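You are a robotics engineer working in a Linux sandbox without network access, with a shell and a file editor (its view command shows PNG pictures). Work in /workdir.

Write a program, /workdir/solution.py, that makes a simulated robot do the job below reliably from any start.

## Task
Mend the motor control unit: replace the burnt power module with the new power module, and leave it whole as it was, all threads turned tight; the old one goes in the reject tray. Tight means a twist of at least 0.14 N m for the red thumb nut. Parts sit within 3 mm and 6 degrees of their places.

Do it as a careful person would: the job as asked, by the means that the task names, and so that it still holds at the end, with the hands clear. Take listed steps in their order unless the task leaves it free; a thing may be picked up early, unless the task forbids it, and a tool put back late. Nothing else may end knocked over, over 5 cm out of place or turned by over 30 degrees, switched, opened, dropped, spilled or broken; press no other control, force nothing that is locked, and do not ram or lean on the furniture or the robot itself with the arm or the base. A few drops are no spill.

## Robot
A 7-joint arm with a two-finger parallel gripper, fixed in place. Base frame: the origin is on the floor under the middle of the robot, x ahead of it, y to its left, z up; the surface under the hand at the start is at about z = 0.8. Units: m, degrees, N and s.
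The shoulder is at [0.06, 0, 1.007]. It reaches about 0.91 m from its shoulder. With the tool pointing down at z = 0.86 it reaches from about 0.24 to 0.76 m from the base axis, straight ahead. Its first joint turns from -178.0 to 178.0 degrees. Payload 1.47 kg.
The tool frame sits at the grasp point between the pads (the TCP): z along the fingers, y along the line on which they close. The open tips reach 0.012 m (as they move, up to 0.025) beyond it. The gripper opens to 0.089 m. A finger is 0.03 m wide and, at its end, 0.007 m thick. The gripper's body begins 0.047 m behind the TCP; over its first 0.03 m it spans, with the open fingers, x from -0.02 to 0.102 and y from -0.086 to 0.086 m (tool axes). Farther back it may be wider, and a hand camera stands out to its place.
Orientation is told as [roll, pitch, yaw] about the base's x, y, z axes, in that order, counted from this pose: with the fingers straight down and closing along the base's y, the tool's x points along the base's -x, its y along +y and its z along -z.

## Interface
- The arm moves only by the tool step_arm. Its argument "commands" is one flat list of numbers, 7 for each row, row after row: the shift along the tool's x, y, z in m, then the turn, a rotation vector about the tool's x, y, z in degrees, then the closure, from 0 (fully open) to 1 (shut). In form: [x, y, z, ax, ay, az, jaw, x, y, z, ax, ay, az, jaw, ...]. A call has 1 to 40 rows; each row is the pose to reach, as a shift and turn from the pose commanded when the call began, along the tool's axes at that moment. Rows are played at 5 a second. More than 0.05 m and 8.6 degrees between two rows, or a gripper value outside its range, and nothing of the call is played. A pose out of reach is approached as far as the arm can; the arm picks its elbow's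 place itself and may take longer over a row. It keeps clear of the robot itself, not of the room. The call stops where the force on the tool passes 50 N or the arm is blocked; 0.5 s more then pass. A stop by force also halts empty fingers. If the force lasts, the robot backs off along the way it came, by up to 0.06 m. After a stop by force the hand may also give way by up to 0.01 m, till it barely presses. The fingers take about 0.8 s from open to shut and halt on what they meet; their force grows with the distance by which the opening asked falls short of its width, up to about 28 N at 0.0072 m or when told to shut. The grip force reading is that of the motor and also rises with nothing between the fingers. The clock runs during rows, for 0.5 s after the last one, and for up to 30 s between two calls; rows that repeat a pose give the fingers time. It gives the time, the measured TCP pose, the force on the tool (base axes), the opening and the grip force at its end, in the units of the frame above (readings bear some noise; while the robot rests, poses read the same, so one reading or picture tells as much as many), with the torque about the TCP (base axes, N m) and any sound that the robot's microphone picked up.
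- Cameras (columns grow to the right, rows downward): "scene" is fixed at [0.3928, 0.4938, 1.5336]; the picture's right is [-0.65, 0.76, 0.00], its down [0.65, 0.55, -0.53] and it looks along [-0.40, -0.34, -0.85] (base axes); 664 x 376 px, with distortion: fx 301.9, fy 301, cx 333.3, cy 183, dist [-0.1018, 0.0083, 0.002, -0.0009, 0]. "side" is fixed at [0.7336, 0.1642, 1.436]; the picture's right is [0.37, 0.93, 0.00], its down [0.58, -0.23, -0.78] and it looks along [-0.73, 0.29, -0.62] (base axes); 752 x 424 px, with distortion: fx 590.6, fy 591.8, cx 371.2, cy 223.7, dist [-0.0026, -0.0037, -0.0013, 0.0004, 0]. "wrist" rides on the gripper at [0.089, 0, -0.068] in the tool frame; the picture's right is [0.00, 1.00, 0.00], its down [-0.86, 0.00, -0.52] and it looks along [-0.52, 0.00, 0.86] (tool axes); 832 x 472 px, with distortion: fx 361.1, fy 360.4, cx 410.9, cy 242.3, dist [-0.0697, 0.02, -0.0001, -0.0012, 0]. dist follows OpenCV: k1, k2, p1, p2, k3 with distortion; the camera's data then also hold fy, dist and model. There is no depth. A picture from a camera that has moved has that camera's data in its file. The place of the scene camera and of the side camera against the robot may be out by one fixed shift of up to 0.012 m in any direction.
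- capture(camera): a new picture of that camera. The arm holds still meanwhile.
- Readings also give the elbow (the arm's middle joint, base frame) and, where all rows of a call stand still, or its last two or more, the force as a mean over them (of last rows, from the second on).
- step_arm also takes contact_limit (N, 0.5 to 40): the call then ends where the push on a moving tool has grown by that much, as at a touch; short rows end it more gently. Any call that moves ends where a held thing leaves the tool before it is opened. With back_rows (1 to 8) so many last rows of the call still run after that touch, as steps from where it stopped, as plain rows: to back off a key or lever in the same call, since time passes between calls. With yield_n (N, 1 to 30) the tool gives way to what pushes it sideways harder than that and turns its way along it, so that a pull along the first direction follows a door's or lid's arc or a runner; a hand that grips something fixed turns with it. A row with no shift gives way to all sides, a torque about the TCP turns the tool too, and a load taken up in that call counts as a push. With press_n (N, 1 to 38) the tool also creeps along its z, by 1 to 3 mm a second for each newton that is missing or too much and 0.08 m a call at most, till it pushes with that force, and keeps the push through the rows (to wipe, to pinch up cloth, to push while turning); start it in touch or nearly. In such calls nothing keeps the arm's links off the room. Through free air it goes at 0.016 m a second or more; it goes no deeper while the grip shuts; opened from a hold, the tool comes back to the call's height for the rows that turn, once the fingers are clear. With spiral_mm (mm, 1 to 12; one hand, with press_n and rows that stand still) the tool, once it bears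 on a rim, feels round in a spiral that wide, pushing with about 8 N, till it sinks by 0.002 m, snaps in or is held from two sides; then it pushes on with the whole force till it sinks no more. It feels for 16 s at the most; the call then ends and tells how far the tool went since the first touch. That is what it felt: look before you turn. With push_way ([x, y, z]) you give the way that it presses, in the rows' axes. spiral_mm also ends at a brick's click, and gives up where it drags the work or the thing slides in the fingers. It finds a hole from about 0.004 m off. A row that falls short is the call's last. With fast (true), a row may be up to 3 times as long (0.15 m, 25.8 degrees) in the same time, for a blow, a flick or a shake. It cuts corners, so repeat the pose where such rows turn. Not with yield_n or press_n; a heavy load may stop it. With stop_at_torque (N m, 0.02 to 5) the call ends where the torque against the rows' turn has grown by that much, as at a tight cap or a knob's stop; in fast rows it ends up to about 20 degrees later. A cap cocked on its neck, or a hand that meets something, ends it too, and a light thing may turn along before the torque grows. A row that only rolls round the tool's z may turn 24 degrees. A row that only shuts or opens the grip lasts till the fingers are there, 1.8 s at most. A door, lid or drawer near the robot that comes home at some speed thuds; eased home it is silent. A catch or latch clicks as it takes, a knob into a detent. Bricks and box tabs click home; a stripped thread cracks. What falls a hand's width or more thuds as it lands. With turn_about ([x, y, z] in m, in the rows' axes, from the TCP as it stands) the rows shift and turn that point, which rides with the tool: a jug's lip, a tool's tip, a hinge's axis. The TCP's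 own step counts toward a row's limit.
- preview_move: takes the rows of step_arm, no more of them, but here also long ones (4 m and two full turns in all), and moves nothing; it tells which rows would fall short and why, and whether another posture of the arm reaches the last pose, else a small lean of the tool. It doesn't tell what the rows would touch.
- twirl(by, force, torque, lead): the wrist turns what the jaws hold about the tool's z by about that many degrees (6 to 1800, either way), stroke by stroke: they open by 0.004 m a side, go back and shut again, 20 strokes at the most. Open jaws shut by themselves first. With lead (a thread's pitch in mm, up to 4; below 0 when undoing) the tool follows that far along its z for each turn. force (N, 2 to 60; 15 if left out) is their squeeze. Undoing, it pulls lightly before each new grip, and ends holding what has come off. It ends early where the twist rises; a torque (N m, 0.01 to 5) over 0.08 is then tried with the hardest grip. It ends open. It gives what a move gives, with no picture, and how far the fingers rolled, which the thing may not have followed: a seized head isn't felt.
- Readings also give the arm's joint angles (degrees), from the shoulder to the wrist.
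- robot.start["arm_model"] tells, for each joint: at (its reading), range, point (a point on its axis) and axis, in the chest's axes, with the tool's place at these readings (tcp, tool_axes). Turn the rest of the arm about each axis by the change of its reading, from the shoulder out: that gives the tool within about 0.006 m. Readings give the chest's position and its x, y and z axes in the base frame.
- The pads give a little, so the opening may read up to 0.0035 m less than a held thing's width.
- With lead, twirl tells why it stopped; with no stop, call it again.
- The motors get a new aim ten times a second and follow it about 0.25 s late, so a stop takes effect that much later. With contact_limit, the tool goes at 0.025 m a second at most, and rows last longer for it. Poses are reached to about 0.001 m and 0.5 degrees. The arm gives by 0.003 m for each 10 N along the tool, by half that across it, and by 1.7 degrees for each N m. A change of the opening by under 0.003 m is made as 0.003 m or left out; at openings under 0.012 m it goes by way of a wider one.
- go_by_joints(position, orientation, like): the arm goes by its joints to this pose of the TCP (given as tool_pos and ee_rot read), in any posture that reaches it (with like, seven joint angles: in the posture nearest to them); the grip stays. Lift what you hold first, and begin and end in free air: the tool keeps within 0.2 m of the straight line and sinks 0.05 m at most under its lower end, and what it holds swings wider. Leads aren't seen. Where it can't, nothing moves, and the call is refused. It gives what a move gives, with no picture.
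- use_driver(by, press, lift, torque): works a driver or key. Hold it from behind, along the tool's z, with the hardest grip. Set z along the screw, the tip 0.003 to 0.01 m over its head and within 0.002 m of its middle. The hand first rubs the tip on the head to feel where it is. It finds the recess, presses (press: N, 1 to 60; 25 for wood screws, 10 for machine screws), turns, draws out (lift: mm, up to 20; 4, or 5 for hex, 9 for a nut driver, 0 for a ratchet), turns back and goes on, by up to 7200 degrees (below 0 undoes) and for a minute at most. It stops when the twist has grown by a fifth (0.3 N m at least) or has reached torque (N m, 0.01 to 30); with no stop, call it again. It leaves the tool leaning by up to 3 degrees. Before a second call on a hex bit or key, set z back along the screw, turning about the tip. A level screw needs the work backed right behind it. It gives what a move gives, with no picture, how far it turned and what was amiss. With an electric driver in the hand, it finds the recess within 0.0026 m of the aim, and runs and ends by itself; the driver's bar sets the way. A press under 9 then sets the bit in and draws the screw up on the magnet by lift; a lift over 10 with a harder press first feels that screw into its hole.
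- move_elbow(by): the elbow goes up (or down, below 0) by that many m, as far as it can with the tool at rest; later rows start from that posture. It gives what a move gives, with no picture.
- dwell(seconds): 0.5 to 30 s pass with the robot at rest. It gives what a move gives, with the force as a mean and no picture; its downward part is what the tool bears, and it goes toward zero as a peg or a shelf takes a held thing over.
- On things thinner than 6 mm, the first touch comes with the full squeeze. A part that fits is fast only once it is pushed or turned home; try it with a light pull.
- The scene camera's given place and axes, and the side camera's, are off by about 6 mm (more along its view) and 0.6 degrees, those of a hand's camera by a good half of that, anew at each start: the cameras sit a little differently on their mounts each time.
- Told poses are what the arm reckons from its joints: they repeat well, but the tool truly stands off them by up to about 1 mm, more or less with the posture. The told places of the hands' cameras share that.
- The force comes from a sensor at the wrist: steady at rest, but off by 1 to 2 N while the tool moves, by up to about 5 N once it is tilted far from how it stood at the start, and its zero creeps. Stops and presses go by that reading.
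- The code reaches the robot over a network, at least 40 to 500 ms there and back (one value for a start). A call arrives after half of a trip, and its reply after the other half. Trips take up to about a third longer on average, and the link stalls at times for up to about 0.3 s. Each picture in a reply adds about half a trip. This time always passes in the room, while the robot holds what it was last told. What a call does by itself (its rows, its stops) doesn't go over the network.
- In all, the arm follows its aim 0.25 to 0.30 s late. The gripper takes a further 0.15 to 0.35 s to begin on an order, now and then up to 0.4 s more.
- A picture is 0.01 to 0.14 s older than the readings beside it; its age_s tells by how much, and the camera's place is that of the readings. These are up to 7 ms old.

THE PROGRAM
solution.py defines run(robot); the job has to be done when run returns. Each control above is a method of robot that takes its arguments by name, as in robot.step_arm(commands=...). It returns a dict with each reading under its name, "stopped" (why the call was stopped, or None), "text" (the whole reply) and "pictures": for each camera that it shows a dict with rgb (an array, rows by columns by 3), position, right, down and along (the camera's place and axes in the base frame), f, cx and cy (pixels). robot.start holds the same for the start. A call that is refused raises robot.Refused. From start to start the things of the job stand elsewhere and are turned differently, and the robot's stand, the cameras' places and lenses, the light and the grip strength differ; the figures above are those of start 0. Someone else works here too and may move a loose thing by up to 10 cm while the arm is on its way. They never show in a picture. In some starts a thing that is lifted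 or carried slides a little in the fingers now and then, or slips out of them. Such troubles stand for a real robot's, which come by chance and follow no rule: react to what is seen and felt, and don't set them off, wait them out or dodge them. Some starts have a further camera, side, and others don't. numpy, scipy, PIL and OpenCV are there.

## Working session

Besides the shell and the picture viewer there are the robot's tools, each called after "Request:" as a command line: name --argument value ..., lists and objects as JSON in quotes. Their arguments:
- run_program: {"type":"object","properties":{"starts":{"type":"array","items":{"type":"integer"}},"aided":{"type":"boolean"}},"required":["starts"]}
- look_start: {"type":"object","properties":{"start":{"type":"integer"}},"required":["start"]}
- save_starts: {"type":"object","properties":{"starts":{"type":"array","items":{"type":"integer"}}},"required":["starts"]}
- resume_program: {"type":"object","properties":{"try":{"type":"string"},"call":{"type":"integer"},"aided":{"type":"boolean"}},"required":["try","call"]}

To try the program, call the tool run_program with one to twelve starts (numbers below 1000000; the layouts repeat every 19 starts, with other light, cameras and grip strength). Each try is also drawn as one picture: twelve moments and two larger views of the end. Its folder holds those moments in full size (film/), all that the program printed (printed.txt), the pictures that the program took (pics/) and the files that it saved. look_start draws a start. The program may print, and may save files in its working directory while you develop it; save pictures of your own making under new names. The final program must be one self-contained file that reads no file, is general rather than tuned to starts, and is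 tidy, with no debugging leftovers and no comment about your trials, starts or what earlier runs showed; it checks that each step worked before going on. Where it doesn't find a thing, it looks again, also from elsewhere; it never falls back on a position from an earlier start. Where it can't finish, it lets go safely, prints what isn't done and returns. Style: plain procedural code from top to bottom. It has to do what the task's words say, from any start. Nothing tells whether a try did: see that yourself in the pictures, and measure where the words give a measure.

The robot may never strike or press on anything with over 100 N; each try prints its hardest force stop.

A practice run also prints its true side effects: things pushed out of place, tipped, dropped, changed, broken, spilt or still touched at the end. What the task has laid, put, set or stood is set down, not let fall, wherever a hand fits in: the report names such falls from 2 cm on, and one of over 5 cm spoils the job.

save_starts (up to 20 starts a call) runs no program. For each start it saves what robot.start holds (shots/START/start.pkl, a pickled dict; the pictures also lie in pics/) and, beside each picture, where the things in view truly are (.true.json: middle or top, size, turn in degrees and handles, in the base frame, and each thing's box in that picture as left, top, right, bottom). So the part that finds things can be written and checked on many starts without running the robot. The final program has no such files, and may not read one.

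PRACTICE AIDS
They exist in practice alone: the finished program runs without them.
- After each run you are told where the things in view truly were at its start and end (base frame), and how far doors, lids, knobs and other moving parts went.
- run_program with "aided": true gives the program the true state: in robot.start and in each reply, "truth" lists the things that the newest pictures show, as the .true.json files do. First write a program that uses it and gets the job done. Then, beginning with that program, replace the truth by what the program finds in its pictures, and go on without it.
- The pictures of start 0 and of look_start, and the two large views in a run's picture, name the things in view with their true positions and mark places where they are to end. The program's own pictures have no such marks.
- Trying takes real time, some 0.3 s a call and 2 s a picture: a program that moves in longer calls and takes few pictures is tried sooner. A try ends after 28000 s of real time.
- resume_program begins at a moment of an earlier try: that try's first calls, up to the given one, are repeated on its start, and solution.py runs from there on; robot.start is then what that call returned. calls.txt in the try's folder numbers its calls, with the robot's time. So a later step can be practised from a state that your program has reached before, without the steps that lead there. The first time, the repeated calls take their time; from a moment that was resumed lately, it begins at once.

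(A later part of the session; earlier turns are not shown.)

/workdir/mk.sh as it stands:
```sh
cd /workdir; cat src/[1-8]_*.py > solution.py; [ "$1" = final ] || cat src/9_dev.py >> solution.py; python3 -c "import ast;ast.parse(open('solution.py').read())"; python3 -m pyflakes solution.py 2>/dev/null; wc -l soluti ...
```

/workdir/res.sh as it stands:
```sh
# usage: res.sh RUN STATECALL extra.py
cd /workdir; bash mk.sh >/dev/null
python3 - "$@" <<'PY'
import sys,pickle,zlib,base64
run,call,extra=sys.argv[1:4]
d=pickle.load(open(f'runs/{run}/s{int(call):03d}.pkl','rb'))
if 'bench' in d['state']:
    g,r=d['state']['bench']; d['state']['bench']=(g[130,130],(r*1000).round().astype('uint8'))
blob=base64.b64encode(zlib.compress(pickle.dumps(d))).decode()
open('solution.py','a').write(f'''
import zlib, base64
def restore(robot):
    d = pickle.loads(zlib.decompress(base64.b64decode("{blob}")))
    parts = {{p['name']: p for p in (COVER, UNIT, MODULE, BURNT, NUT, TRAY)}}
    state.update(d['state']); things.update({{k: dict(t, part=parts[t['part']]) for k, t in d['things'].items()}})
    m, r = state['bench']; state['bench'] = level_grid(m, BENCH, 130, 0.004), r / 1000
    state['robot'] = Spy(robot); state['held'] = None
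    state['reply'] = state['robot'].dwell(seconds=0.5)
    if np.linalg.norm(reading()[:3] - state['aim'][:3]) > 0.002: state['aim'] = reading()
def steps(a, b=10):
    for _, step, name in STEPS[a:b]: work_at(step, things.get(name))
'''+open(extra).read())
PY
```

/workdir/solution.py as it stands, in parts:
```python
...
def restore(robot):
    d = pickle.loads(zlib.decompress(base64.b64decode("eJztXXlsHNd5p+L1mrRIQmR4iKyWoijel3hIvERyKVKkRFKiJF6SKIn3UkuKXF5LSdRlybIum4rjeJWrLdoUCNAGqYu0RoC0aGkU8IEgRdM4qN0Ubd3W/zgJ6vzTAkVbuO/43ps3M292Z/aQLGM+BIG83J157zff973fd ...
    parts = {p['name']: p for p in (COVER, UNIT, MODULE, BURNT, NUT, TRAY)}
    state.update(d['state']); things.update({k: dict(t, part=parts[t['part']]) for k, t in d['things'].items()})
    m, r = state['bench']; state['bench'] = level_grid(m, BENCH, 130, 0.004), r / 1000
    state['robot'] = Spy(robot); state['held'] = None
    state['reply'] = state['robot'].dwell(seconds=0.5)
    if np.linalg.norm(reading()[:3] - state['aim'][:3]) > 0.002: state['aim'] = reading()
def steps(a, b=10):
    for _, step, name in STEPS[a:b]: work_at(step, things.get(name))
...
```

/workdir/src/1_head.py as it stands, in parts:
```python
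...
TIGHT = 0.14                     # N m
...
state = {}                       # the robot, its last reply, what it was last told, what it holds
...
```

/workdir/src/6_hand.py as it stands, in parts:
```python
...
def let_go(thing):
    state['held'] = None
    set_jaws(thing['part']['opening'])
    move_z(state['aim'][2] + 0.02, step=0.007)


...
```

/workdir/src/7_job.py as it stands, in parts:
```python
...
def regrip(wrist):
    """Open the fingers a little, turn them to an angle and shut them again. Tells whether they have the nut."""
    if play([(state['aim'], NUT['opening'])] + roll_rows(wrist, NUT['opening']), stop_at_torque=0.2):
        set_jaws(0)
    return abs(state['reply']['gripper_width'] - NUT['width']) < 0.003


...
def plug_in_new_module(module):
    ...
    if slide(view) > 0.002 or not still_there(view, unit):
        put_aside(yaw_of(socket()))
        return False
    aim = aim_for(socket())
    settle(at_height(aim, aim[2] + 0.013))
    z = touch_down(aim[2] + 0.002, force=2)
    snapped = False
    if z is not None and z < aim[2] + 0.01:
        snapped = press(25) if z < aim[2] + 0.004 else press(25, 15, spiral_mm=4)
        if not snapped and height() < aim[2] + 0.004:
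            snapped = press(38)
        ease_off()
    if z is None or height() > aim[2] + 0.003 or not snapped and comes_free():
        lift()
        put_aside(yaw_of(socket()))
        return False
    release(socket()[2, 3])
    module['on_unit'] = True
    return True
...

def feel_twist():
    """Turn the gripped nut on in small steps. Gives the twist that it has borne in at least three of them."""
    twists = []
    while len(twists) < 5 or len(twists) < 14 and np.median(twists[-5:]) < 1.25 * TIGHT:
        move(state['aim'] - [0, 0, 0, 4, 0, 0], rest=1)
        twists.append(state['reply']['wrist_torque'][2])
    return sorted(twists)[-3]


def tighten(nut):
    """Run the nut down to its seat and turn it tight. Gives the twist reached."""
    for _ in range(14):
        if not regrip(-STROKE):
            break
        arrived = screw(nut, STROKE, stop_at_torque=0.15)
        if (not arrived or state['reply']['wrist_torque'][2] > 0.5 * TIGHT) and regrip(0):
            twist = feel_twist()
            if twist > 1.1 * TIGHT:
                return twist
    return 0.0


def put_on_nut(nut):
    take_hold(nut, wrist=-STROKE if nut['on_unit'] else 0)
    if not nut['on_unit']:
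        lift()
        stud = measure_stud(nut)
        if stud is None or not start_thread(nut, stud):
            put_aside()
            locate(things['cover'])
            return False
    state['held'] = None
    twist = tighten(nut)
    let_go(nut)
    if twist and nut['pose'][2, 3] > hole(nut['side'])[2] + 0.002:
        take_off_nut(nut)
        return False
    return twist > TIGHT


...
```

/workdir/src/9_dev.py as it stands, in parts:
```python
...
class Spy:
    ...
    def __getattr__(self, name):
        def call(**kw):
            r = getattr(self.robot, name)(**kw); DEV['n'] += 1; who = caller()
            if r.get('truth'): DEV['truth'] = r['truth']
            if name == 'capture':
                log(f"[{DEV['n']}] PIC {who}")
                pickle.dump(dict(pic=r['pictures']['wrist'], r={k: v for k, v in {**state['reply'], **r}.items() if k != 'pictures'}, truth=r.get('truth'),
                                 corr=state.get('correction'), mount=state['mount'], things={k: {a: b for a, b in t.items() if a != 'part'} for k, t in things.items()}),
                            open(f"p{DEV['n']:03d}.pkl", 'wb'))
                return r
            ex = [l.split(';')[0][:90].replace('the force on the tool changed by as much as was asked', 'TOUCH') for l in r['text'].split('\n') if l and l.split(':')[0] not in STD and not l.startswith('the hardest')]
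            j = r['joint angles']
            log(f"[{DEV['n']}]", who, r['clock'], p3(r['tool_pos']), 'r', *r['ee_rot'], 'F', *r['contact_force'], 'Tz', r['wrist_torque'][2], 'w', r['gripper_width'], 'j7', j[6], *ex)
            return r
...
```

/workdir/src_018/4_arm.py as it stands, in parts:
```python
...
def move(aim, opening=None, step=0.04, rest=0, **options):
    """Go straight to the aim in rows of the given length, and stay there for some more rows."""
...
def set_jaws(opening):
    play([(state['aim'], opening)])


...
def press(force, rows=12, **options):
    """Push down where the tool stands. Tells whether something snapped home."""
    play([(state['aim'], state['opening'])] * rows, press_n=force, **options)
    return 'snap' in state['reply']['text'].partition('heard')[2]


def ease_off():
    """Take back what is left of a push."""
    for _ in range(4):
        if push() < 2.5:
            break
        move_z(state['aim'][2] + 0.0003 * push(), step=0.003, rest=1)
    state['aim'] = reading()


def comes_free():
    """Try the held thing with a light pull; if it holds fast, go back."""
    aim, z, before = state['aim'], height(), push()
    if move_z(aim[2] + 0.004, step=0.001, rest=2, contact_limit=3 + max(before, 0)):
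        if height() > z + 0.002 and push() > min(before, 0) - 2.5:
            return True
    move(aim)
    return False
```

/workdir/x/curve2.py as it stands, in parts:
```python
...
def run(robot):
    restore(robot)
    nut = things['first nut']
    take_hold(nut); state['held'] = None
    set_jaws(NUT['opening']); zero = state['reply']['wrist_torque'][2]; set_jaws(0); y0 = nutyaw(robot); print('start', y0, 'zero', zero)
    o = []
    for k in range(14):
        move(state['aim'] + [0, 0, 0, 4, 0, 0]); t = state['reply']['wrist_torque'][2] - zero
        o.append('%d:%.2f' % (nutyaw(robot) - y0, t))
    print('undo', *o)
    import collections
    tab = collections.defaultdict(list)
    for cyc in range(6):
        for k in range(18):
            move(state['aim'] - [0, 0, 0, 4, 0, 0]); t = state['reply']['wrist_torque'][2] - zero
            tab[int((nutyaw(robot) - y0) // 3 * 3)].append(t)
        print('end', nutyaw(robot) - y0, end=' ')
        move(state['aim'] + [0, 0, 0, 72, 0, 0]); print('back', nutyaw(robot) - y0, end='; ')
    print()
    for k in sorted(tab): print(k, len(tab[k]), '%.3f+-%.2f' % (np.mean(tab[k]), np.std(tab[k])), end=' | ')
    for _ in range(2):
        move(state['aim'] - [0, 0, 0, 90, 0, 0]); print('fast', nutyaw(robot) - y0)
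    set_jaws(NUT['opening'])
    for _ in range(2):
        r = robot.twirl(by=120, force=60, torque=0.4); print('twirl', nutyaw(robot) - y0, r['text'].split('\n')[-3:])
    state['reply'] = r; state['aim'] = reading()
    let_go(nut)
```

Request:
resume_program --try "020_start24" --call 19 --aided true

```text
start 24: the program ran to its end; ended at 346 s after 286 calls; force stops 0; side effects: none; picture: runs/023_start24/film.png
truly, at the start (base frame, m): motor control unit middle [0.371, 0.38, 0.83], turned 8.0 degrees; control unit cover middle [0.371, 0.38, 0.847], turned 8.0 degrees; power module middle [0.509, 0.322, 0.812], turned -124.0 degrees; red thumb nut middle [0.317, 0.372, 0.858], turned 8.0 degrees; red thumb nut middle [0.426, 0.388, 0.858], turned 8.0 degrees; reject tray top [0.567, 0.431, 0.802], turned 108.0 degrees
truly, at the end (base frame, m): motor control unit middle [0.371, 0.38, 0.83], turned 8.0 degrees; control unit cover middle [0.371, 0.38, 0.847], turned 8.0 degrees; power module middle [0.509, 0.322, 0.812], turned -124.0 degrees; red thumb nut middle [0.317, 0.372, 0.858], turned -7.0 degrees; red thumb nut middle [0.426, 0.387, 0.858], turned 8.0 degrees; reject tray top [0.567, 0.431, 0.802], turned 108.0 degrees; tested parts tray middle [0.26, 0.605, 0.808], turned 0.0 degrees; reject tray middle [0.567, 0.431, 0.808], turned 108.0 degrees; parts scale tare button middle [0.127, 0.613, 0.819], slid to -0.0 (shut 0.0, open 0.002); flux pen middle [0.321, 0.675, 0.806], turned -90.0 degrees; parts scale middle [0.085, 0.675, 0.809], turned 0.0 degrees; soldering tile middle [0.32, 0.76, 0.803], turned 0.0 degrees; load switch board middle [0.32, 0.764, 0.808], turned 0.0 degrees; soldering iron middle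 [0.49, 0.773, 0.838], turned 0.0 degrees; iron cord middle [0.572, 0.7, 0.808]
truly, parts that move: parts scale tare button slides from 0 (shut) to 2 (open) mm: -0 at the start, -0 to -0 on the way, -0 at the end
start 8.0 zero 0.02
undo 4:-0.07 8:-0.01 12:-0.01 16:-0.01 20:0.01 24:-0.04 27:-0.03 31:-0.02 35:0.01 39:0.00 43:-0.03 47:-0.02 51:-0.01 55:-0.03
end -13.0 back 48.0; end -13.0 back 49.0; end -13.0 back 48.0; end -13.0 back 48.0; end -13.0 back 49.0; end -13.0 back 48.0; 
-15 6 0.258+-0.02 | -12 11 0.235+-0.03 | -9 6 0.220+-0.03 | -6 6 0.162+-0.05 | -3 6 0.100+-0.06 | 0 5 0.060+-0.06 | 3 6 0.028+-0.05 | 6 6 -0.028+-0.02 | 9 1 0.030+-0.00 | 12 5 -0.010+-0.02 | 15 6 -0.003+-0.01 | 18 4 -0.013+-0.02 | 21 3 -0.013+-0.01 | 24 5 -0.012+-0.01 | 27 6 -0.010+-0.01 | 30 4 -0.013+-0.00 | 33 3 -0.007+-0.01 | 36 5 -0.012+-0.01 | 39 6 -0.008+-0.01 | 42 4 -0.005+-0.01 | 45 3 -0.007+-0.01 | 51 1 0.000+-0.00 | fast -15.0
fast -16.0
twirl -13.0 ['chest axes: [[1.0, 0.0, 0.0], [0.0, 1.0, 0.0], [0.0, 0.0, 1.0]]', 'fingers rolled: 120.0', 'strokes: 3']
twirl -15.0 ['chest axes: [[1.0, 0.0, 0.0], [0.0, 1.0, 0.0], [0.0, 0.0, 1.0]]', 'fingers rolled: 120.0', 'strokes: 2']
```

```bash
cd /workdir && python3 - <<'EOF'
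def sub(f, a, b):
    s=open(f).read(); assert s.count(a)==1, (f,a,s.count(a)); open(f,'w').write(s.replace(a,b))
sub('src/7_job.py','''stop_at_torque=0.2):
        set_jaws(0)
''','''stop_at_torque=0.2):
        state['no_twist'] = state['reply']['wrist_torque'][2]
        set_jaws(0)
''')
sub('src/7_job.py','''        move(state['aim'] - [0, 0, 0, 4, 0, 0], rest=1)
        twists.append(state['reply']['wrist_torque'][2])
''','''        move(state['aim'] - [0, 0, 0, 4, 0, 0])
        twists.append(twist())
''')
sub('src/7_job.py','''def feel_twist():''','''def twist():
    """The torque against tightening, counted from the reading with open fingers."""
    return state['reply']['wrist_torque'][2] - state['no_twist']


def feel_twist():''')
sub('src/7_job.py','''        if (not arrived or state['reply']['wrist_torque'][2] > 0.5 * TIGHT) and regrip(0):
            twist = feel_twist()
            if twist > 1.1 * TIGHT:
                return twist
''','''        if (not arrived or twist() > 0.5 * TIGHT) and regrip(0):
            reached = feel_twist()
            if reached > 1.1 * TIGHT:
                return reached
''')
sub('src/7_job.py','''    twist = tighten(nut)
    let_go(nut)
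    if twist and nut''','''    reached = tighten(nut)
    let_go(nut)
    if reached and nut''')
sub('src/7_job.py','return twist > TIGHT','return reached > TIGHT')
sub('src/7_job.py','snapped = press(25) if','snapped = press(25, yield_n=2) if')
sub('src/7_job.py','snapped = press(38)','snapped = press(38, yield_n=2)')
sub('src/9_dev.py',"'w', r['gripper_width'],","'w', r['gripper_width'], *(['g', r['grasp_force']] if who.startswith('set_jaws<take') else []),")
EOF
cat > x/plug.py <<'EOF'
def run(robot):
    restore(robot); steps(6, 7)
EOF
ls runs/020_start20/s*.pkl | tr '\n' ' '; grep STEP runs/020_start20/log.txt | sed -n 7p;  bash res.sh 020_start20 $(grep STEP runs/020_start20/log.txt | sed -n 7p | awk '{print $NF}') x/plug.py
```

```text
runs/020_start20/s000.pkl runs/020_start20/s019.pkl runs/020_start20/s077.pkl runs/020_start20/s140.pkl runs/020_start20/s157.pkl runs/020_start20/s160.pkl runs/020_start20/s187.pkl runs/020_start20/s213.pkl runs/020_start20/s240.pkl runs/020_start20/s300.pkl == STEP plug_in_new_module at call 187
```

Request:
resume_program --try "020_start20" --call 187 --aided true

```text
start 20: the program ran to its end; ended at 387 s after 28 calls; force stops 0; side effects: none; picture: runs/024_start20/film.png
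truly, at the start (base frame, m): motor control unit middle [0.335, 0.527, 0.83], turned 20.0 degrees; control unit cover middle [0.335, 0.527, 0.847], turned 20.0 degrees; power module middle [0.425, 0.405, 0.812], turned -111.0 degrees; red thumb nut middle [0.283, 0.507, 0.858], turned 20.0 degrees; red thumb nut middle [0.386, 0.546, 0.858], turned 20.0 degrees; reject tray top [0.526, 0.51, 0.802], turned -4.0 degrees; reject tray middle [0.526, 0.51, 0.808], turned -4.0 degrees; tested parts tray middle [0.21, 0.705, 0.808], turned 0.0 degrees
truly, at the end (base frame, m): motor control unit middle [0.334, 0.526, 0.83], turned 20.0 degrees; control unit cover middle [0.134, 0.523, 0.821], turned 40.0 degrees; power module middle [0.326, 0.523, 0.828], turned 20.0 degrees; red thumb nut middle [0.238, 0.411, 0.806], turned 27.0 degrees; red thumb nut middle [0.355, 0.411, 0.806], turned -107.0 degrees; burnt power module middle [0.525, 0.512, 0.814], turned 5.0 degrees; reject tray top [0.526, 0.511, 0.802], turned -4.0 degrees; reject tray middle [0.526, 0.511, 0.808], turned -4.0 degrees; tested parts tray middle [0.21, 0.705, 0.808], turned 0.0 degrees; flux pen middle [0.271, 0.775, 0.806], turned -90.0 degrees; parts scale tare button middle [0.077, 0.713, 0.819], slid to -0.0 (shut 0.0, open 0.002); iron cord middle [0.522, 0.8, 0.808]; soldering tile middle [0.27, 0.86, 0.803], turned 0.0 degrees; load switch board middle [0.27, 0.864, 0.808], turned 0.0 degrees; soldering iron middle [0.44, 0.873, 0.838], turned 0.0 degrees; iron stand middle [0.44, 0.883, 0.824], turned 0.0 degrees
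truly, parts that move: parts scale tare button slides from 0 (shut) to 2 (open) mm: -0 at the start, -0 to -0 on the way, -0 at the end; solder reel turns from 0 (shut) to 360 (open) degrees: -0 at the start, -0 to -0 on the way, -0 at the end
```

```bash
cd /workdir && tail -14 runs/024_start20/log.txt | cut -c1-260
```

```text
  * recognise unit sc0.76 [0.96] (333.3 526.2 800.0) y20.5 t0.0 ERR(-0.7 0.2 -0.5) y0 tt0
[17] settle<plug_in_new_module 369.9 (323.7 528.3 865.2) r 0.0 -0.2 -69.5 F -0.2 0.0 0.5 Tz 0.0 w 0.022 j7 -34.8
[18] settle<plug_in_new_module 371.0 (324.9 527.0 865.5) r 0.0 -0.2 -69.5 F -0.5 0.2 0.2 Tz 0.0 w 0.022 j7 -34.9
[19] settle<plug_in_new_module 372.1 (323.9 528.3 865.1) r 0.0 -0.2 -69.5 F -0.3 -0.2 0.2 Tz 0.0 w 0.022 j7 -34.8
[20] touch_down<plug_in_new_module 373.9 (324.1 527.9 858.5) r 0.0 -0.2 -69.5 F -0.4 -0.1 0.5 Tz 0.0 w 0.022 j7 -34.6 stopped in row 6: TOUCH
[21] touch_down<plug_in_new_module 375.5 (324.5 527.6 853.8) r 0.0 -0.2 -69.5 F 0.1 -0.4 1.0 Tz 0.0 w 0.022 j7 -34.5 stopped in row 5: TOUCH
  * touch_down -0.5
[22] press<plug_in_new_module 378.6 (324.8 527.4 852.5) r 0.3 0.0 -69.5 F -0.4 -0.9 24.5 Tz 0.02 w 0.022 j7 -34.4 heard: snap
[23] ease_off<plug_in_new_module 380.2 (324.7 527.4 852.5) r 0.2 0.0 -69.5 F 2.2 6.0 11.0 Tz 0.02 w 0.022 j7 -34.4
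[24] ease_off<plug_in_new_module 381.5 (324.7 527.3 852.5) r 0.2 0.1 -69.5 F 3.4 8.9 6.0 Tz 0.02 w 0.022 j7 -34.5
[25] ease_off<plug_in_new_module 382.6 (324.7 527.3 852.5) r 0.2 0.0 -69.5 F 3.4 8.0 3.6 Tz 0.03 w 0.022 j7 -34.4
[26] ease_off<plug_in_new_module 383.8 (324.7 527.3 852.5) r 0.2 0.0 -69.5 F 3.9 8.7 1.9 Tz 0.03 w 0.022 j7 -34.5
[27] set_jaws<let_go 385.7 (324.7 527.4 852.5) r 0.2 0.0 -69.5 F -0.5 0.1 0.8 Tz 0.0 w 0.036 j7 -34.5
[28] let_go<release 387.0 (323.4 522.4 868.3) r -0.7 -0.7 -69.5 F -0.3 0.1 0.7 Tz -0.01 w 0.036 j7 -35.3
```

```bash
cd /workdir && python3 - <<'EOF'
s=open('src/4_arm.py').read()
a=s.index('def ease_off'); b=s.index('def comes_free')
s=s[:a]+'''def ease_off():
    """Take back what is left of a push, and give way to what is left of it sideways."""
    if np.linalg.norm(state['reply']['contact_force']) > 3:
        press(1, 10, yield_n=1)


'''+s[b:]
open('src/4_arm.py','w').write(s)
EOF
bash res.sh 020_start20 187 x/plug.py
```

```text
(no output)
```

Request:
resume_program --try "020_start20" --call 187 --aided true

```text
start 20: the program ran to its end; ended at 382 s after 23 calls; force stops 0; side effects: none; picture: runs/025_start20/film.png
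truly, at the start (base frame, m): motor control unit middle [0.335, 0.527, 0.83], turned 20.0 degrees; control unit cover middle [0.335, 0.527, 0.847], turned 20.0 degrees; power module middle [0.425, 0.405, 0.812], turned -111.0 degrees; red thumb nut middle [0.283, 0.507, 0.858], turned 20.0 degrees; red thumb nut middle [0.386, 0.546, 0.858], turned 20.0 degrees; reject tray top [0.526, 0.51, 0.802], turned -4.0 degrees; reject tray middle [0.526, 0.51, 0.808], turned -4.0 degrees; tested parts tray middle [0.21, 0.705, 0.808], turned 0.0 degrees
truly, at the end (base frame, m): motor control unit middle [0.334, 0.526, 0.83], turned 20.0 degrees; control unit cover middle [0.134, 0.523, 0.821], turned 40.0 degrees; power module middle [0.327, 0.523, 0.828], turned 21.0 degrees; red thumb nut middle [0.238, 0.411, 0.806], turned 27.0 degrees; red thumb nut middle [0.355, 0.411, 0.806], turned -107.0 degrees; burnt power module middle [0.525, 0.512, 0.814], turned 5.0 degrees; reject tray top [0.526, 0.511, 0.802], turned -4.0 degrees; reject tray middle [0.526, 0.511, 0.808], turned -4.0 degrees; tested parts tray middle [0.21, 0.705, 0.808], turned 0.0 degrees; flux pen middle [0.271, 0.775, 0.806], turned -90.0 degrees; parts scale tare button middle [0.077, 0.713, 0.819], slid to -0.0 (shut 0.0, open 0.002); iron cord middle [0.522, 0.8, 0.808]; soldering tile middle [0.27, 0.86, 0.803], turned 0.0 degrees; load switch board middle [0.27, 0.864, 0.808], turned 0.0 degrees; soldering iron middle [0.44, 0.873, 0.838], turned 0.0 degrees; iron stand middle [0.44, 0.883, 0.824], turned 0.0 degrees
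truly, parts that move: parts scale tare button slides from 0 (shut) to 2 (open) mm: -0 at the start, -0 to -0 on the way, -0 at the end
```

```bash
cd /workdir && tail -7 runs/025_start20/log.txt | cut -c1-260
```

```text
[18] touch_down<plug_in_new_module 371.9 (324.8 527.8 857.0) r 0.1 0.0 -69.5 F -0.3 -0.1 0.7 Tz 0.0 w 0.022 j7 -34.6 stopped in row 7: TOUCH
[19] touch_down<plug_in_new_module 373.4 (324.4 527.4 855.7) r 0.2 0.0 -69.5 F 0.0 0.0 0.2 Tz 0.0 w 0.022 j7 -34.5 stopped in row 3: TOUCH
  * touch_down +1.7
[20] press<plug_in_new_module 376.5 (324.8 527.2 852.0) r 0.2 -0.2 -69.1 F 0.3 0.1 23.3 Tz -0.05 w 0.022 j7 -34.8 heard: snap
[21] press<ease_off 379.2 (324.8 527.1 852.1) r 0.4 0.0 -69.1 F -1.7 -1.9 2.5 Tz -0.02 w 0.022 j7 -34.8
[22] set_jaws<let_go 380.8 (325.3 527.6 852.1) r 0.4 0.0 -69.1 F -0.3 0.0 0.5 Tz 0.0 w 0.036 j7 -34.8
[23] let_go<release 382.1 (325.1 527.4 871.7) r 0.4 0.0 -69.1 F -0.3 -0.1 0.4 Tz -0.01 w 0.036 j7 -35.4
```

```bash
cd /workdir && bash mk.sh
```

```text
1389 solution.py
```

Request:
run_program --starts '[7,8,21,22,28,29,30,31,32,33,34,35]' --aided true

```text
start 7: the program ran to its end; ended at 432 s after 242 calls; force stops 0; side effects: none; picture: runs/026_start7/film.png
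truly, at the start (base frame, m): motor control unit middle [0.311, 0.333, 0.83], turned 40.0 degrees; control unit cover middle [0.311, 0.333, 0.847], turned 40.0 degrees; power module middle [0.565, 0.25, 0.812], turned -85.0 degrees; red thumb nut middle [0.269, 0.298, 0.858], turned 40.0 degrees; red thumb nut middle [0.354, 0.368, 0.858], turned 40.0 degrees; reject tray top [0.409, 0.525, 0.802], turned 3.0 degrees; reject tray middle [0.409, 0.525, 0.808], turned 3.0 degrees; tested parts tray middle [0.26, 0.555, 0.808], turned 0.0 degrees; flux pen middle [0.321, 0.625, 0.806], turned -90.0 degrees
truly, at the end (base frame, m): motor control unit middle [0.31, 0.333, 0.83], turned 40.0 degrees; control unit cover middle [0.143, 0.413, 0.821], turned 65.0 degrees; power module middle [0.441, 0.376, 0.815], turned 7.0 degrees; red thumb nut middle [0.403, 0.257, 0.806], turned -103.0 degrees; red thumb nut middle [0.411, 0.425, 0.806], turned 46.0 degrees; reject tray top [0.409, 0.525, 0.802], turned 3.0 degrees; solder reel middle [0.215, 0.785, 0.84], turned to -0.0 degrees (shut 0.0, open 360.0); reflow start key middle [0.214, 0.862, 0.837], slid to -0.0 (shut 0.0, open 0.002); solder reel stand middle [0.215, 0.785, 0.824], turned 0.0 degrees; fan rotor middle [0.355, 0.955, 0.885], turned to 0.0 degrees (shut 0.0, open 360.0); reflow hot plate middle [0.185, 0.91, 0.826], turned 0.0 degrees; load switch board middle [0.32, 0.714, 0.808], turned 0.0 degrees; fume fan middle [0.355, 0.93, 0.876], turned 0.0 degrees; soldering tile middle [0.32, 0.71, 0.803], turned 0.0 degrees; fume fan dial middle [0.391, 0.909, 0.83], turned to 0.0 degrees (shut 0.0, open 60.0); flash key middle [0.067, 0.858, 0.829], slid to -0.0 (shut 0.0, open 0.002)
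truly, parts that move: parts scale tare button slides from 0 (shut) to 2 (open) mm: -0 at the start, -0 to -0 on the way, -0 at the end; solder reel turns from 0 (shut) to 360 (open) degrees: -0 at the start, -0 to -0 on the way, -0 at the end; reflow start key slides from 0 (shut) to 2 (open) mm: -0 at the start, -0 to -0 on the way, -0 at the end; flash key slides from 0 (shut) to 2 (open) mm: -0 at the start, -0 to -0 on the way, -0 at the end; fan rotor turns from 0 (shut) to 360 (open) degrees: 0 at the start, 0 to 0 on the way, 0 at the end; fume fan dial turns from 0 (shut) to 60 (open) degrees: 0 at the start, 0 to 0 on the way, 0 at the end
Stopped: the new module is not to be seen. Not done: plug in the new module; put the cover back; screw on the first thumb nut; screw on the second thumb nut.

start 8: the program ran to its end; ended at 700 s after 378 calls; force stops 0; side effects: none; picture: runs/026_start8/film.png
truly, at the start (base frame, m): motor control unit middle [0.295, 0.411, 0.83], turned -42.0 degrees; control unit cover middle [0.295, 0.411, 0.847], turned -42.0 degrees; power module middle [0.473, 0.331, 0.812], turned 154.0 degrees; red thumb nut middle [0.254, 0.448, 0.858], turned -42.0 degrees; red thumb nut middle [0.336, 0.374, 0.858], turned -42.0 degrees; reject tray top [0.413, 0.579, 0.802], turned 15.0 degrees; tested parts tray middle [0.26, 0.605, 0.808], turned 0.0 degrees; parts scale tare button middle [0.127, 0.613, 0.819], slid to -0.0 (shut 0.0, open 0.002); reject tray middle [0.413, 0.579, 0.808], turned 15.0 degrees; flux pen middle [0.321, 0.675, 0.806], turned -90.0 degrees; parts scale middle [0.085, 0.675, 0.809], turned 0.0 degrees; soldering tile middle [0.32, 0.76, 0.803], turned 0.0 degrees; load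 switch board middle [0.32, 0.764, 0.808], turned 0.0 degrees; solder reel middle [0.215, 0.835, 0.84], turned to -0.0 degrees (shut 0.0, open 360.0)
truly, at the end (base frame, m): motor control unit middle [0.293, 0.41, 0.83], turned -42.0 degrees; control unit cover middle [0.293, 0.41, 0.847], turned -42.0 degrees; power module middle [0.287, 0.415, 0.828], turned -42.0 degrees; red thumb nut middle [0.252, 0.446, 0.858], turned 51.0 degrees; red thumb nut middle [0.333, 0.373, 0.858], turned -20.0 degrees; burnt power module middle [0.411, 0.579, 0.814], turned -44.0 degrees; reject tray top [0.413, 0.579, 0.802], turned 15.0 degrees; tested parts tray middle [0.26, 0.605, 0.808], turned 0.0 degrees; parts scale tare button middle [0.127, 0.613, 0.819], slid to -0.0 (shut 0.0, open 0.002); reject tray middle [0.413, 0.579, 0.808], turned 15.0 degrees; flux pen middle [0.321, 0.675, 0.806], turned -90.0 degrees; parts scale middle [0.085, 0.675, 0.809], turned 0.0 degrees; soldering tile middle [0.32, 0.76, 0.803], turned 0.0 degrees; load switch board middle [0.32, 0.764, 0.808], turned 0.0 degrees; soldering iron middle [0.49, 0.773, 0.838], turned 0.0 degrees; solder reel middle [0.215, 0.835, 0.84], turned to -0.0 degrees (shut 0.0, open 360.0)
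truly, parts that move: parts scale tare button slides from 0 (shut) to 2 (open) mm: -0 at the start, -0 to -0 on the way, -0 at the end; solder reel turns from 0 (shut) to 360 (open) degrees: -0 at the start, -0 to -0 on the way, -0 at the end
The unit is mended and closed.

start 21: the program ran to its end; ended at 602 s after 351 calls; force stops 0; side effects: none; picture: runs/026_start21/film.png
truly, at the start (base frame, m): motor control unit middle [0.285, 0.362, 0.83], turned 11.0 degrees; control unit cover middle [0.285, 0.362, 0.847], turned 11.0 degrees; power module middle [0.446, 0.449, 0.812], turned 136.0 degrees; red thumb nut middle [0.231, 0.352, 0.858], turned 11.0 degrees; red thumb nut middle [0.339, 0.373, 0.858], turned 11.0 degrees; reject tray top [0.325, 0.516, 0.802], turned 17.0 degrees
truly, at the end (base frame, m): motor control unit middle [0.284, 0.362, 0.83], turned 11.0 degrees; control unit cover middle [0.284, 0.362, 0.847], turned 11.0 degrees; power module middle [0.277, 0.36, 0.828], turned 10.0 degrees; red thumb nut middle [0.23, 0.352, 0.858], turned 123.0 degrees; red thumb nut middle [0.338, 0.372, 0.858], turned -14.0 degrees; burnt power module middle [0.324, 0.516, 0.814], turned 14.0 degrees; reject tray top [0.325, 0.516, 0.802], turned 17.0 degrees; reject tray middle [0.325, 0.516, 0.808], turned 17.0 degrees; tested parts tray middle [0.16, 0.555, 0.808], turned 0.0 degrees; flux pen middle [0.221, 0.625, 0.806], turned -90.0 degrees; iron cord middle [0.472, 0.65, 0.808]; soldering iron middle [0.39, 0.723, 0.838], turned 0.0 degrees; parts scale tare button middle [0.027, 0.563, 0.819], slid to -0.0 (shut 0.0, open 0.002); soldering tile middle [0.22, 0.71, 0.803], turned 0.0 degrees; load switch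 board middle [0.22, 0.714, 0.808], turned 0.0 degrees; iron stand middle [0.39, 0.733, 0.824], turned 0.0 degrees
truly, parts that move: solder reel turns from 0 (shut) to 360 (open) degrees: -0 at the start, -0 to -0 on the way, -0 at the end; parts scale tare button slides from 0 (shut) to 2 (open) mm: -0 at the start, -0 to -0 on the way, -0 at the end
The unit is mended and closed.

start 22: the program ran to its end; ended at 651 s after 364 calls; force stops 0; side effects: none; picture: runs/026_start22/film.png
truly, at the start (base frame, m): motor control unit middle [0.392, 0.344, 0.83], turned 38.0 degrees; control unit cover middle [0.392, 0.344, 0.847], turned 38.0 degrees; power module middle [0.557, 0.358, 0.812], turned -74.0 degrees; red thumb nut middle [0.349, 0.311, 0.858], turned 38.0 degrees; red thumb nut middle [0.436, 0.378, 0.858], turned 38.0 degrees; reject tray top [0.452, 0.508, 0.802], turned -15.0 degrees; reject tray middle [0.452, 0.508, 0.808], turned -15.0 degrees; tested parts tray middle [0.31, 0.555, 0.808], turned 0.0 degrees; parts scale tare button middle [0.177, 0.563, 0.819], slid to -0.0 (shut 0.0, open 0.002); flux pen middle [0.371, 0.625, 0.806], turned -90.0 degrees
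truly, at the end (base frame, m): motor control unit middle [0.392, 0.345, 0.83], turned 38.0 degrees; control unit cover middle [0.391, 0.345, 0.847], turned 38.0 degrees; power module middle [0.385, 0.34, 0.828], turned 37.0 degrees; red thumb nut middle [0.348, 0.311, 0.858], turned 154.0 degrees; red thumb nut middle [0.435, 0.378, 0.858], turned 159.0 degrees; burnt power module middle [0.452, 0.509, 0.814], turned 43.0 degrees; reject tray top [0.452, 0.508, 0.802], turned -15.0 degrees; reject tray middle [0.452, 0.508, 0.808], turned -15.0 degrees; tested parts tray middle [0.31, 0.555, 0.808], turned 0.0 degrees; flux pen middle [0.371, 0.625, 0.806], turned -90.0 degrees; parts scale tare button middle [0.177, 0.563, 0.819], slid to -0.0 (shut 0.0, open 0.002); soldering iron middle [0.54, 0.723, 0.838], turned 0.0 degrees; iron cord middle [0.622, 0.65, 0.808]; soldering tile middle [0.37, 0.71, 0.803], turned 0.0 degrees; load switch board middle [0.37, 0.714, 0.808], turned 0.0 degrees; iron stand middle [0.54, 0.733, 0.824], turned 0.0 degrees
truly, parts that move: parts scale tare button slides from 0 (shut) to 2 (open) mm: -0 at the start, -0 to -0 on the way, -0 at the end; solder reel turns from 0 (shut) to 360 (open) degrees: -0 at the start, -0 to -0 on the way, -0 at the end
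The unit is mended and closed.

start 28: the program ran to its end; ended at 633 s after 358 calls; force stops 0; side effects: none; picture: runs/026_start28/film.png
truly, at the start (base frame, m): motor control unit middle [0.212, 0.422, 0.83], turned -62.0 degrees; control unit cover middle [0.212, 0.422, 0.847], turned -62.0 degrees; power module middle [0.475, 0.387, 0.812], turned -5.0 degrees; red thumb nut middle [0.186, 0.471, 0.858], turned -62.0 degrees; red thumb nut middle [0.238, 0.374, 0.858], turned -62.0 degrees; reject tray top [0.313, 0.584, 0.802], turned -16.0 degrees; reject tray middle [0.313, 0.584, 0.808], turned -16.0 degrees
truly, at the end (base frame, m): motor control unit middle [0.21, 0.417, 0.83], turned -61.0 degrees; control unit cover middle [0.21, 0.417, 0.847], turned -61.0 degrees; power module middle [0.206, 0.424, 0.828], turned -61.0 degrees; red thumb nut middle [0.183, 0.465, 0.858], turned 44.0 degrees; red thumb nut middle [0.237, 0.369, 0.858], turned 14.0 degrees; burnt power module middle [0.312, 0.585, 0.814], turned -65.0 degrees; reject tray top [0.313, 0.584, 0.802], turned -16.0 degrees; tested parts tray middle [0.16, 0.605, 0.808], turned 0.0 degrees; reject tray middle [0.313, 0.584, 0.808], turned -16.0 degrees; parts scale tare button middle [0.027, 0.613, 0.819], slid to -0.0 (shut 0.0, open 0.002); flux pen middle [0.221, 0.675, 0.806], turned -90.0 degrees; parts scale middle [-0.015, 0.675, 0.809], turned 0.0 degrees; soldering tile middle [0.22, 0.76, 0.803], turned 0.0 degrees; load switch board middle [0.22, 0.764, 0.808], turned 0.0 degrees; soldering iron middle [0.39, 0.773, 0.838], turned 0.0 degrees; iron cord middle [0.472, 0.7, 0.808]
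truly, parts that move: parts scale tare button slides from 0 (shut) to 2 (open) mm: -0 at the start, -0 to -0 on the way, -0 at the end; solder reel turns from 0 (shut) to 360 (open) degrees: -0 at the start, -0 to -0 on the way, -0 at the end
The unit is mended and closed.

start 29: the program ran to its end; ended at 653 s after 366 calls; force stops 0; side effects: none; picture: runs/026_start29/film.png
truly, at the start (base frame, m): motor control unit middle [0.248, 0.33, 0.83], turned -11.0 degrees; control unit cover middle [0.248, 0.33, 0.847], turned -11.0 degrees; power module middle [0.383, 0.28, 0.812], turned 172.0 degrees; red thumb nut middle [0.194, 0.34, 0.858], turned -11.0 degrees; red thumb nut middle [0.302, 0.319, 0.858], turned -11.0 degrees; reject tray top [0.491, 0.368, 0.802], turned 21.0 degrees; tested parts tray middle [0.21, 0.555, 0.808], turned 0.0 degrees; parts scale tare button middle [0.077, 0.563, 0.819], slid to -0.0 (shut 0.0, open 0.002); flux pen middle [0.271, 0.625, 0.806], turned -90.0 degrees; parts scale middle [0.035, 0.625, 0.809], turned 0.0 degrees; reject tray middle [0.491, 0.368, 0.808], turned 21.0 degrees
truly, at the end (base frame, m): motor control unit middle [0.248, 0.326, 0.83], turned -10.0 degrees; control unit cover middle [0.248, 0.326, 0.847], turned -11.0 degrees; power module middle [0.24, 0.327, 0.828], turned -11.0 degrees; red thumb nut middle [0.194, 0.336, 0.858], turned -28.0 degrees; red thumb nut middle [0.302, 0.316, 0.858], turned -26.0 degrees; burnt power module middle [0.49, 0.368, 0.814], turned -32.0 degrees; reject tray top [0.491, 0.368, 0.802], turned 21.0 degrees; tested parts tray middle [0.21, 0.555, 0.808], turned 0.0 degrees; parts scale tare button middle [0.077, 0.563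, 0.819], slid to -0.0 (shut 0.0, open 0.002); flux pen middle [0.271, 0.625, 0.806], turned -90.0 degrees; reject tray middle [0.491, 0.368, 0.808], turned 21.0 degrees; parts scale middle [0.035, 0.625, 0.809], turned 0.0 degrees; soldering tile middle [0.27, 0.71, 0.803], turned 0.0 degrees; load switch board middle [0.27, 0.714, 0.808], turned 0.0 degrees
truly, parts that move: parts scale tare button slides from 0 (shut) to 2 (open) mm: -0 at the start, -0 to -0 on the way, -0 at the end; solder reel turns from 0 (shut) to 360 (open) degrees: -0 at the start, -0 to -0 on the way, -0 at the end
The unit is mended and closed.

start 30: the program ran to its end; ended at 604 s after 348 calls; force stops 0; side effects: none; picture: runs/026_start30/film.png
truly, at the start (base frame, m): motor control unit middle [0.25, 0.547, 0.83], turned 17.0 degrees; control unit cover middle [0.25, 0.547, 0.847], turned 17.0 degrees; power module middle [0.298, 0.411, 0.812], turned 174.0 degrees; red thumb nut middle [0.198, 0.531, 0.858], turned 17.0 degrees; red thumb nut middle [0.303, 0.563, 0.858], turned 17.0 degrees; reject tray top [0.368, 0.705, 0.802], turned -6.0 degrees; tested parts tray middle [0.21, 0.705, 0.808], turned 0.0 degrees
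truly, at the end (base frame, m): motor control unit middle [0.251, 0.548, 0.83], turned 17.0 degrees; control unit cover middle [0.251, 0.548, 0.847], turned 17.0 degrees; power module middle [0.243, 0.545, 0.828], turned 17.0 degrees; red thumb nut middle [0.198, 0.532, 0.858], turned 134.0 degrees; red thumb nut middle [0.303, 0.563, 0.858], turned 132.0 degrees; burnt power module middle [0.365, 0.706, 0.814], turned 12.0 degrees; reject tray top [0.368, 0.705, 0.802], turned -6.0 degrees; reject tray middle [0.368, 0.705, 0.808], turned -6.0 degrees; tested parts tray middle [0.21, 0.705, 0.808], turned 0.0 degrees; flux pen middle [0.271, 0.775, 0.806], turned -90.0 degrees; parts scale tare button middle [0.077, 0.713, 0.819], slid to -0.0 (shut 0.0, open 0.002); soldering tile middle [0.27, 0.86, 0.803], turned 0.0 degrees; soldering iron middle [0.44, 0.873, 0.838], turned 0.0 degrees; load switch board middle [0.27, 0.864, 0.808], turned 0.0 degrees; iron cord middle [0.522, 0.8, 0.808]; parts scale middle [0.035, 0.775, 0.809], turned 0.0 degrees
truly, parts that move: parts scale tare button slides from 0 (shut) to 2 (open) mm: -0 at the start, -0 to -0 on the way, -0 at the end; solder reel turns from 0 (shut) to 360 (open) degrees: -0 at the start, -0 to -0 on the way, -0 at the end
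The unit is mended and closed.

start 31: the program ran to its end; ended at 619 s after 350 calls; force stops 0; side effects: none; picture: runs/026_start31/film.png
truly, at the start (base frame, m): motor control unit middle [0.43, 0.373, 0.83], turned -15.0 degrees; control unit cover middle [0.43, 0.373, 0.847], turned -15.0 degrees; power module middle [0.552, 0.357, 0.812], turned -73.0 degrees; red thumb nut middle [0.377, 0.387, 0.858], turned -15.0 degrees; red thumb nut middle [0.483, 0.359, 0.858], turned -15.0 degrees; reject tray top [0.395, 0.558, 0.802], turned 8.0 degrees
truly, at the end (base frame, m): motor control unit middle [0.429, 0.372, 0.83], turned -16.0 degrees; control unit cover middle [0.428, 0.373, 0.847], turned -16.0 degrees; power module middle [0.421, 0.374, 0.828], turned -16.0 degrees; red thumb nut middle [0.376, 0.387, 0.858], turned 104.0 degrees; red thumb nut middle [0.482, 0.357, 0.858], turned -31.0 degrees; burnt power module middle [0.395, 0.56, 0.814], turned -2.0 degrees; reject tray top [0.395, 0.558, 0.802], turned 8.0 degrees; reject tray middle [0.395, 0.558, 0.808], turned 8.0 degrees; tested parts tray middle [0.26, 0.605, 0.808], turned 0.0 degrees; flux pen middle [0.321, 0.675, 0.806], turned -90.0 degrees; parts scale tare button middle [0.127, 0.613, 0.819], slid to -0.0 (shut 0.0, open 0.002); iron cord middle [0.572, 0.7, 0.808]; soldering iron middle [0.49, 0.773, 0.838], turned 0.0 degrees; soldering tile middle [0.32, 0.76, 0.803], turned 0.0 degrees
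truly, parts that move: parts scale tare button slides from 0 (shut) to 2 (open) mm: -0 at the start, -0 to -0 on the way, -0 at the end
The unit is mended and closed.

start 32: the program ran to its end; ended at 606 s after 353 calls; force stops 0; side effects: none; picture: runs/026_start32/film.png
truly, at the start (base frame, m): motor control unit middle [0.323, 0.47, 0.83], turned -26.0 degrees; control unit cover middle [0.323, 0.47, 0.847], turned -26.0 degrees; power module middle [0.173, 0.482, 0.812], turned 7.0 degrees; red thumb nut middle [0.273, 0.495, 0.858], turned -26.0 degrees; red thumb nut middle [0.372, 0.446, 0.858], turned -26.0 degrees; reject tray top [0.253, 0.632, 0.802], turned -32.0 degrees; reject tray middle [0.253, 0.632, 0.808], turned -32.0 degrees
truly, at the end (base frame, m): motor control unit middle [0.322, 0.47, 0.83], turned -26.0 degrees; control unit cover middle [0.323, 0.469, 0.847], turned -26.0 degrees; power module middle [0.315, 0.473, 0.828], turned -26.0 degrees; red thumb nut middle [0.273, 0.494, 0.858], turned 60.0 degrees; red thumb nut middle [0.372, 0.445, 0.858], turned -12.0 degrees; burnt power module middle [0.253, 0.633, 0.814], turned -15.0 degrees; reject tray top [0.253, 0.633, 0.802], turned -32.0 degrees; reject tray middle [0.253, 0.633, 0.808], turned -32.0 degrees; tested parts tray middle [0.11, 0.705, 0.808], turned 0.0 degrees; flux pen middle [0.171, 0.775, 0.806], turned -90.0 degrees; iron cord middle [0.422, 0.8, 0.808]; soldering iron middle [0.34, 0.873, 0.838], turned 0.0 degrees; parts scale tare button middle [-0.023, 0.713, 0.819], slid to -0.0 (shut 0.0, open 0.002); soldering tile middle [0.17, 0.86, 0.803], turned 0.0 degrees; load switch board middle [0.17, 0.864, 0.808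], turned 0.0 degrees; iron stand middle [0.34, 0.883, 0.824], turned 0.0 degrees
truly, parts that move: parts scale tare button slides from 0 (shut) to 2 (open) mm: -0 at the start, -0 to -0 on the way, -0 at the end
The unit is mended and closed.

start 33: the program ran to its end; ended at 787 s after 371 calls; force stops 0; side effects: none; picture: runs/026_start33/film.png
truly, at the start (base frame, m): motor control unit middle [0.315, 0.318, 0.83], turned 11.0 degrees; control unit cover middle [0.315, 0.318, 0.847], turned 11.0 degrees; power module middle [0.456, 0.355, 0.812], turned 95.0 degrees; red thumb nut middle [0.261, 0.307, 0.858], turned 11.0 degrees; red thumb nut middle [0.369, 0.328, 0.858], turned 11.0 degrees; reject tray top [0.346, 0.531, 0.802], turned -21.0 degrees; parts scale tare button middle [0.077, 0.563, 0.819], slid to -0.0 (shut 0.0, open 0.002); tested parts tray middle [0.21, 0.555, 0.808], turned 0.0 degrees; reject tray middle [0.346, 0.531, 0.808], turned -21.0 degrees; parts scale middle [0.035, 0.625, 0.809], turned 0.0 degrees; flux pen middle [0.271, 0.625, 0.806], turned -90.0 degrees; soldering tile middle [0.27, 0.71, 0.803], turned 0.0 degrees; load switch board middle [0.27, 0.714, 0.808], turned 0.0 degrees; solder reel middle [0.165, 0.785, 0.84], turned to -0.0 degrees (shut 0.0, open 360.0); solder reel stand middle [0.165, 0.785, 0.824], turned 0.0 degrees
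truly, at the end (base frame, m): motor control unit middle [0.315, 0.318, 0.83], turned 11.0 degrees; control unit cover middle [0.315, 0.319, 0.847], turned 11.0 degrees; power module middle [0.307, 0.317, 0.828], turned 11.0 degrees; red thumb nut middle [0.261, 0.307, 0.858], turned 5.0 degrees; red thumb nut middle [0.369, 0.329, 0.858], turned 134.0 degrees; burnt power module middle [0.349, 0.53, 0.814], turned 20.0 degrees; reject tray top [0.346, 0.531, 0.802], turned -21.0 degrees; reject tray middle [0.346, 0.531, 0.808], turned -21.0 degrees; tested parts tray middle [0.21, 0.555, 0.808], turned 0.0 degrees; flux pen middle [0.271, 0.625, 0.806], turned -90.0 degrees; iron cord middle [0.522, 0.65, 0.808]; soldering iron middle [0.44, 0.723, 0.838], turned 0.0 degrees; parts scale tare button middle [0.077, 0.563, 0.819], slid to -0.0 (shut 0.0, open 0.002); soldering tile middle [0.27, 0.71, 0.803], turned 0.0 degrees
truly, parts that move: parts scale tare button slides from 0 (shut) to 2 (open) mm: -0 at the start, -0 to -0 on the way, -0 at the end; solder reel turns from 0 (shut) to 360 (open) degrees: -0 at the start, -0 to -0 on the way, -0 at the end
The unit is mended and closed.

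start 34: the program ran to its end; ended at 617 s after 352 calls; force stops 0; side effects: none; picture: runs/026_start34/film.png
truly, at the start (base frame, m): motor control unit middle [0.207, 0.335, 0.83], turned 52.0 degrees; control unit cover middle [0.207, 0.335, 0.847], turned 52.0 degrees; power module middle [0.381, 0.316, 0.812], turned 54.0 degrees; red thumb nut middle [0.173, 0.291, 0.858], turned 52.0 degrees; red thumb nut middle [0.24, 0.378, 0.858], turned 52.0 degrees; reject tray top [0.274, 0.486, 0.802], turned 16.0 degrees
truly, at the end (base frame, m): motor control unit middle [0.205, 0.331, 0.83], turned 52.0 degrees; control unit cover middle [0.205, 0.332, 0.847], turned 52.0 degrees; power module middle [0.2, 0.325, 0.828], turned 52.0 degrees; red thumb nut middle [0.171, 0.288, 0.858], turned 79.0 degrees; red thumb nut middle [0.239, 0.375, 0.858], turned 166.0 degrees; burnt power module middle [0.275, 0.486, 0.814], turned 51.0 degrees; reject tray top [0.274, 0.487, 0.802], turned 16.0 degrees; reject tray middle [0.274, 0.487, 0.808], turned 16.0 degrees; tested parts tray middle [0.11, 0.555, 0.808], turned 0.0 degrees; flux pen middle [0.171, 0.625, 0.806], turned -90.0 degrees; parts scale tare button middle [-0.023, 0.563, 0.819], slid to -0.0 (shut 0.0, open 0.002); soldering iron middle [0.34, 0.723, 0.838], turned 0.0 degrees; iron cord middle [0.422, 0.65, 0.808]; soldering tile middle [0.17, 0.71, 0.803], turned 0.0 degrees; load switch board middle [0.17, 0.714, 0.808], turned 0.0 degrees; iron stand middle [0.34, 0.733, 0.824], turned 0.0 degrees
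truly, parts that move: parts scale tare button slides from 0 (shut) to 2 (open) mm: -0 at the start, -0 to -0 on the way, -0 at the end; solder reel turns from 0 (shut) to 360 (open) degrees: -0 at the start, -0 to -0 on the way, -0 at the end
The unit is mended and closed.

start 35: the program ran to its end; ended at 649 s after 374 calls; force stops 0; side effects: none; picture: runs/026_start35/film.png
truly, at the start (base frame, m): motor control unit middle [0.348, 0.414, 0.83], turned -16.0 degrees; control unit cover middle [0.348, 0.414, 0.847], turned -16.0 degrees; power module middle [0.5, 0.31, 0.812], turned -157.0 degrees; red thumb nut middle [0.295, 0.43, 0.858], turned -16.0 degrees; red thumb nut middle [0.401, 0.398, 0.858], turned -16.0 degrees; reject tray top [0.367, 0.534, 0.802], turned -1.0 degrees
truly, at the end (base frame, m): motor control unit middle [0.347, 0.414, 0.83], turned -16.0 degrees; control unit cover middle [0.346, 0.414, 0.847], turned -16.0 degrees; power module middle [0.339, 0.416, 0.828], turned -16.0 degrees; red thumb nut middle [0.294, 0.429, 0.858], turned 87.0 degrees; red thumb nut middle [0.399, 0.398, 0.858], turned 96.0 degrees; burnt power module middle [0.367, 0.532, 0.814], turned -12.0 degrees; reject tray top [0.367, 0.534, 0.802], turned -1.0 degrees; reject tray middle [0.367, 0.534, 0.808], turned -1.0 degrees; tested parts tray middle [0.21, 0.555, 0.808], turned 0.0 degrees; flux pen middle [0.271, 0.625, 0.806], turned -90.0 degrees; parts scale tare button middle [0.077, 0.563, 0.819], slid to -0.0 (shut 0.0, open 0.002); soldering tile middle [0.27, 0.71, 0.803], turned 0.0 degrees; load switch board middle [0.27, 0.714, 0.808], turned 0.0 degrees; soldering iron middle [0.44, 0.723, 0.838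], turned 0.0 degrees; iron cord middle [0.522, 0.65, 0.808]; parts scale middle [0.035, 0.625, 0.809], turned 0.0 degrees
truly, parts that move: parts scale tare button slides from 0 (shut) to 2 (open) mm: -0 at the start, -0 to -0 on the way, -0 at the end; solder reel turns from 0 (shut) to 360 (open) degrees: -0 at the start, -0 to -0 on the way, -0 at the end
The unit is mended and closed.
```

```bash
cd /workdir && python3 ev.py 026; for d in runs/026*; do grep -m1 -o " g [0-9.]*" $d/log.txt; done | tr '\n' ' '
```

```text
026_start7 Tz858.7 | Tz858.0 | 203:slide2.8 | 207:note_slip EVENT | 211:no-new | 215:no-new | 225:no-new | 227:no-new | 229:no-new | 237:no-new | 239:no-new | 239:failed the new module is not to be seen || tw  || Flat 3@97
026_start8 Tz858.6 | Tz858.0 | 208:again plug_in_new_module || tw .22 .18 .28 .29 .24 z852.2 / .28 .34 .31 .21 .12 z852.1 || Flat 3@44
026_start21 Tz858.0 | Tz858.6 || tw .18 .11 .11 .19 .27 z851.9 / .1 .2 .29 .24 .26 z852.2 || Flat 4@92
026_start22 Tz858.0 | Tz858.0 | 151:note_slip EVENT | 213:slide1.8 || tw .12 .15 .19 .22 .26 z852.2 / .19 .25 .3 .29 .22 z852.2 || Flat 5@266
026_start28 Tz858.0 | Tz858.0 || tw .13 .13 .21 .21 .18 .23 z851.9 / .06 .17 .21 .22 .24 z852.2 || Flat 5@92
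026_start29 Tz858.6 | Tz858.6 || tw .23 .13 .16 .26 .28 z851.7 / .12 .08 .22 .22 .29 z851.8 || Flat 4@323
026_start30 Tz858.0 | Tz858.0 || tw .06 .25 .2 .21 .22 z852.4 / .21 .23 .23 .31 .26 z852.2 || Flat 5@169
026_start31 Tz858.7 | Tz858.0 || tw .19 .23 .23 .25 .33 z852.1 / .21 .23 .25 .21 .14 z852.2 || Flat 5@271
026_start32 Tz858.7 | Tz858.0 || tw .23 .14 .25 .22 .26 z851.8 / .13 .18 .17 .24 .28 .3 z852.2 || Flat 3@266
026_start33 Tz858.7 | Tz858.0 | 306:no-nut | 309:no-nut || tw .22 .16 .15 .16 .25 .23 .2 z852.4 / .2 .11 .19 .23 .26 z852.2 || Flat 5@296
026_start34 Tz858.6 | Tz858.0 || tw .25 .27 .27 .23 .23 z852.1 / .23 .28 .25 .15 .2 z851.8 || Flat 4@345
026_start35 Tz858.0 | Tz858.0 | 196:note_slip EVENT | 200:no-new | 252:no-nut | 255:no-nut || tw .2 .24 .22 .21 .23 z852.2 / .25 .31 .31 .24 .23 z851.6 || Flat 5@352
 g 27.7  g 28.0  g 27.5  g 27.7  g 28.4  g 27.8  g 27.6  g 28.1  g 27.8  g 27.7  g 27.9  g 28.3 
```

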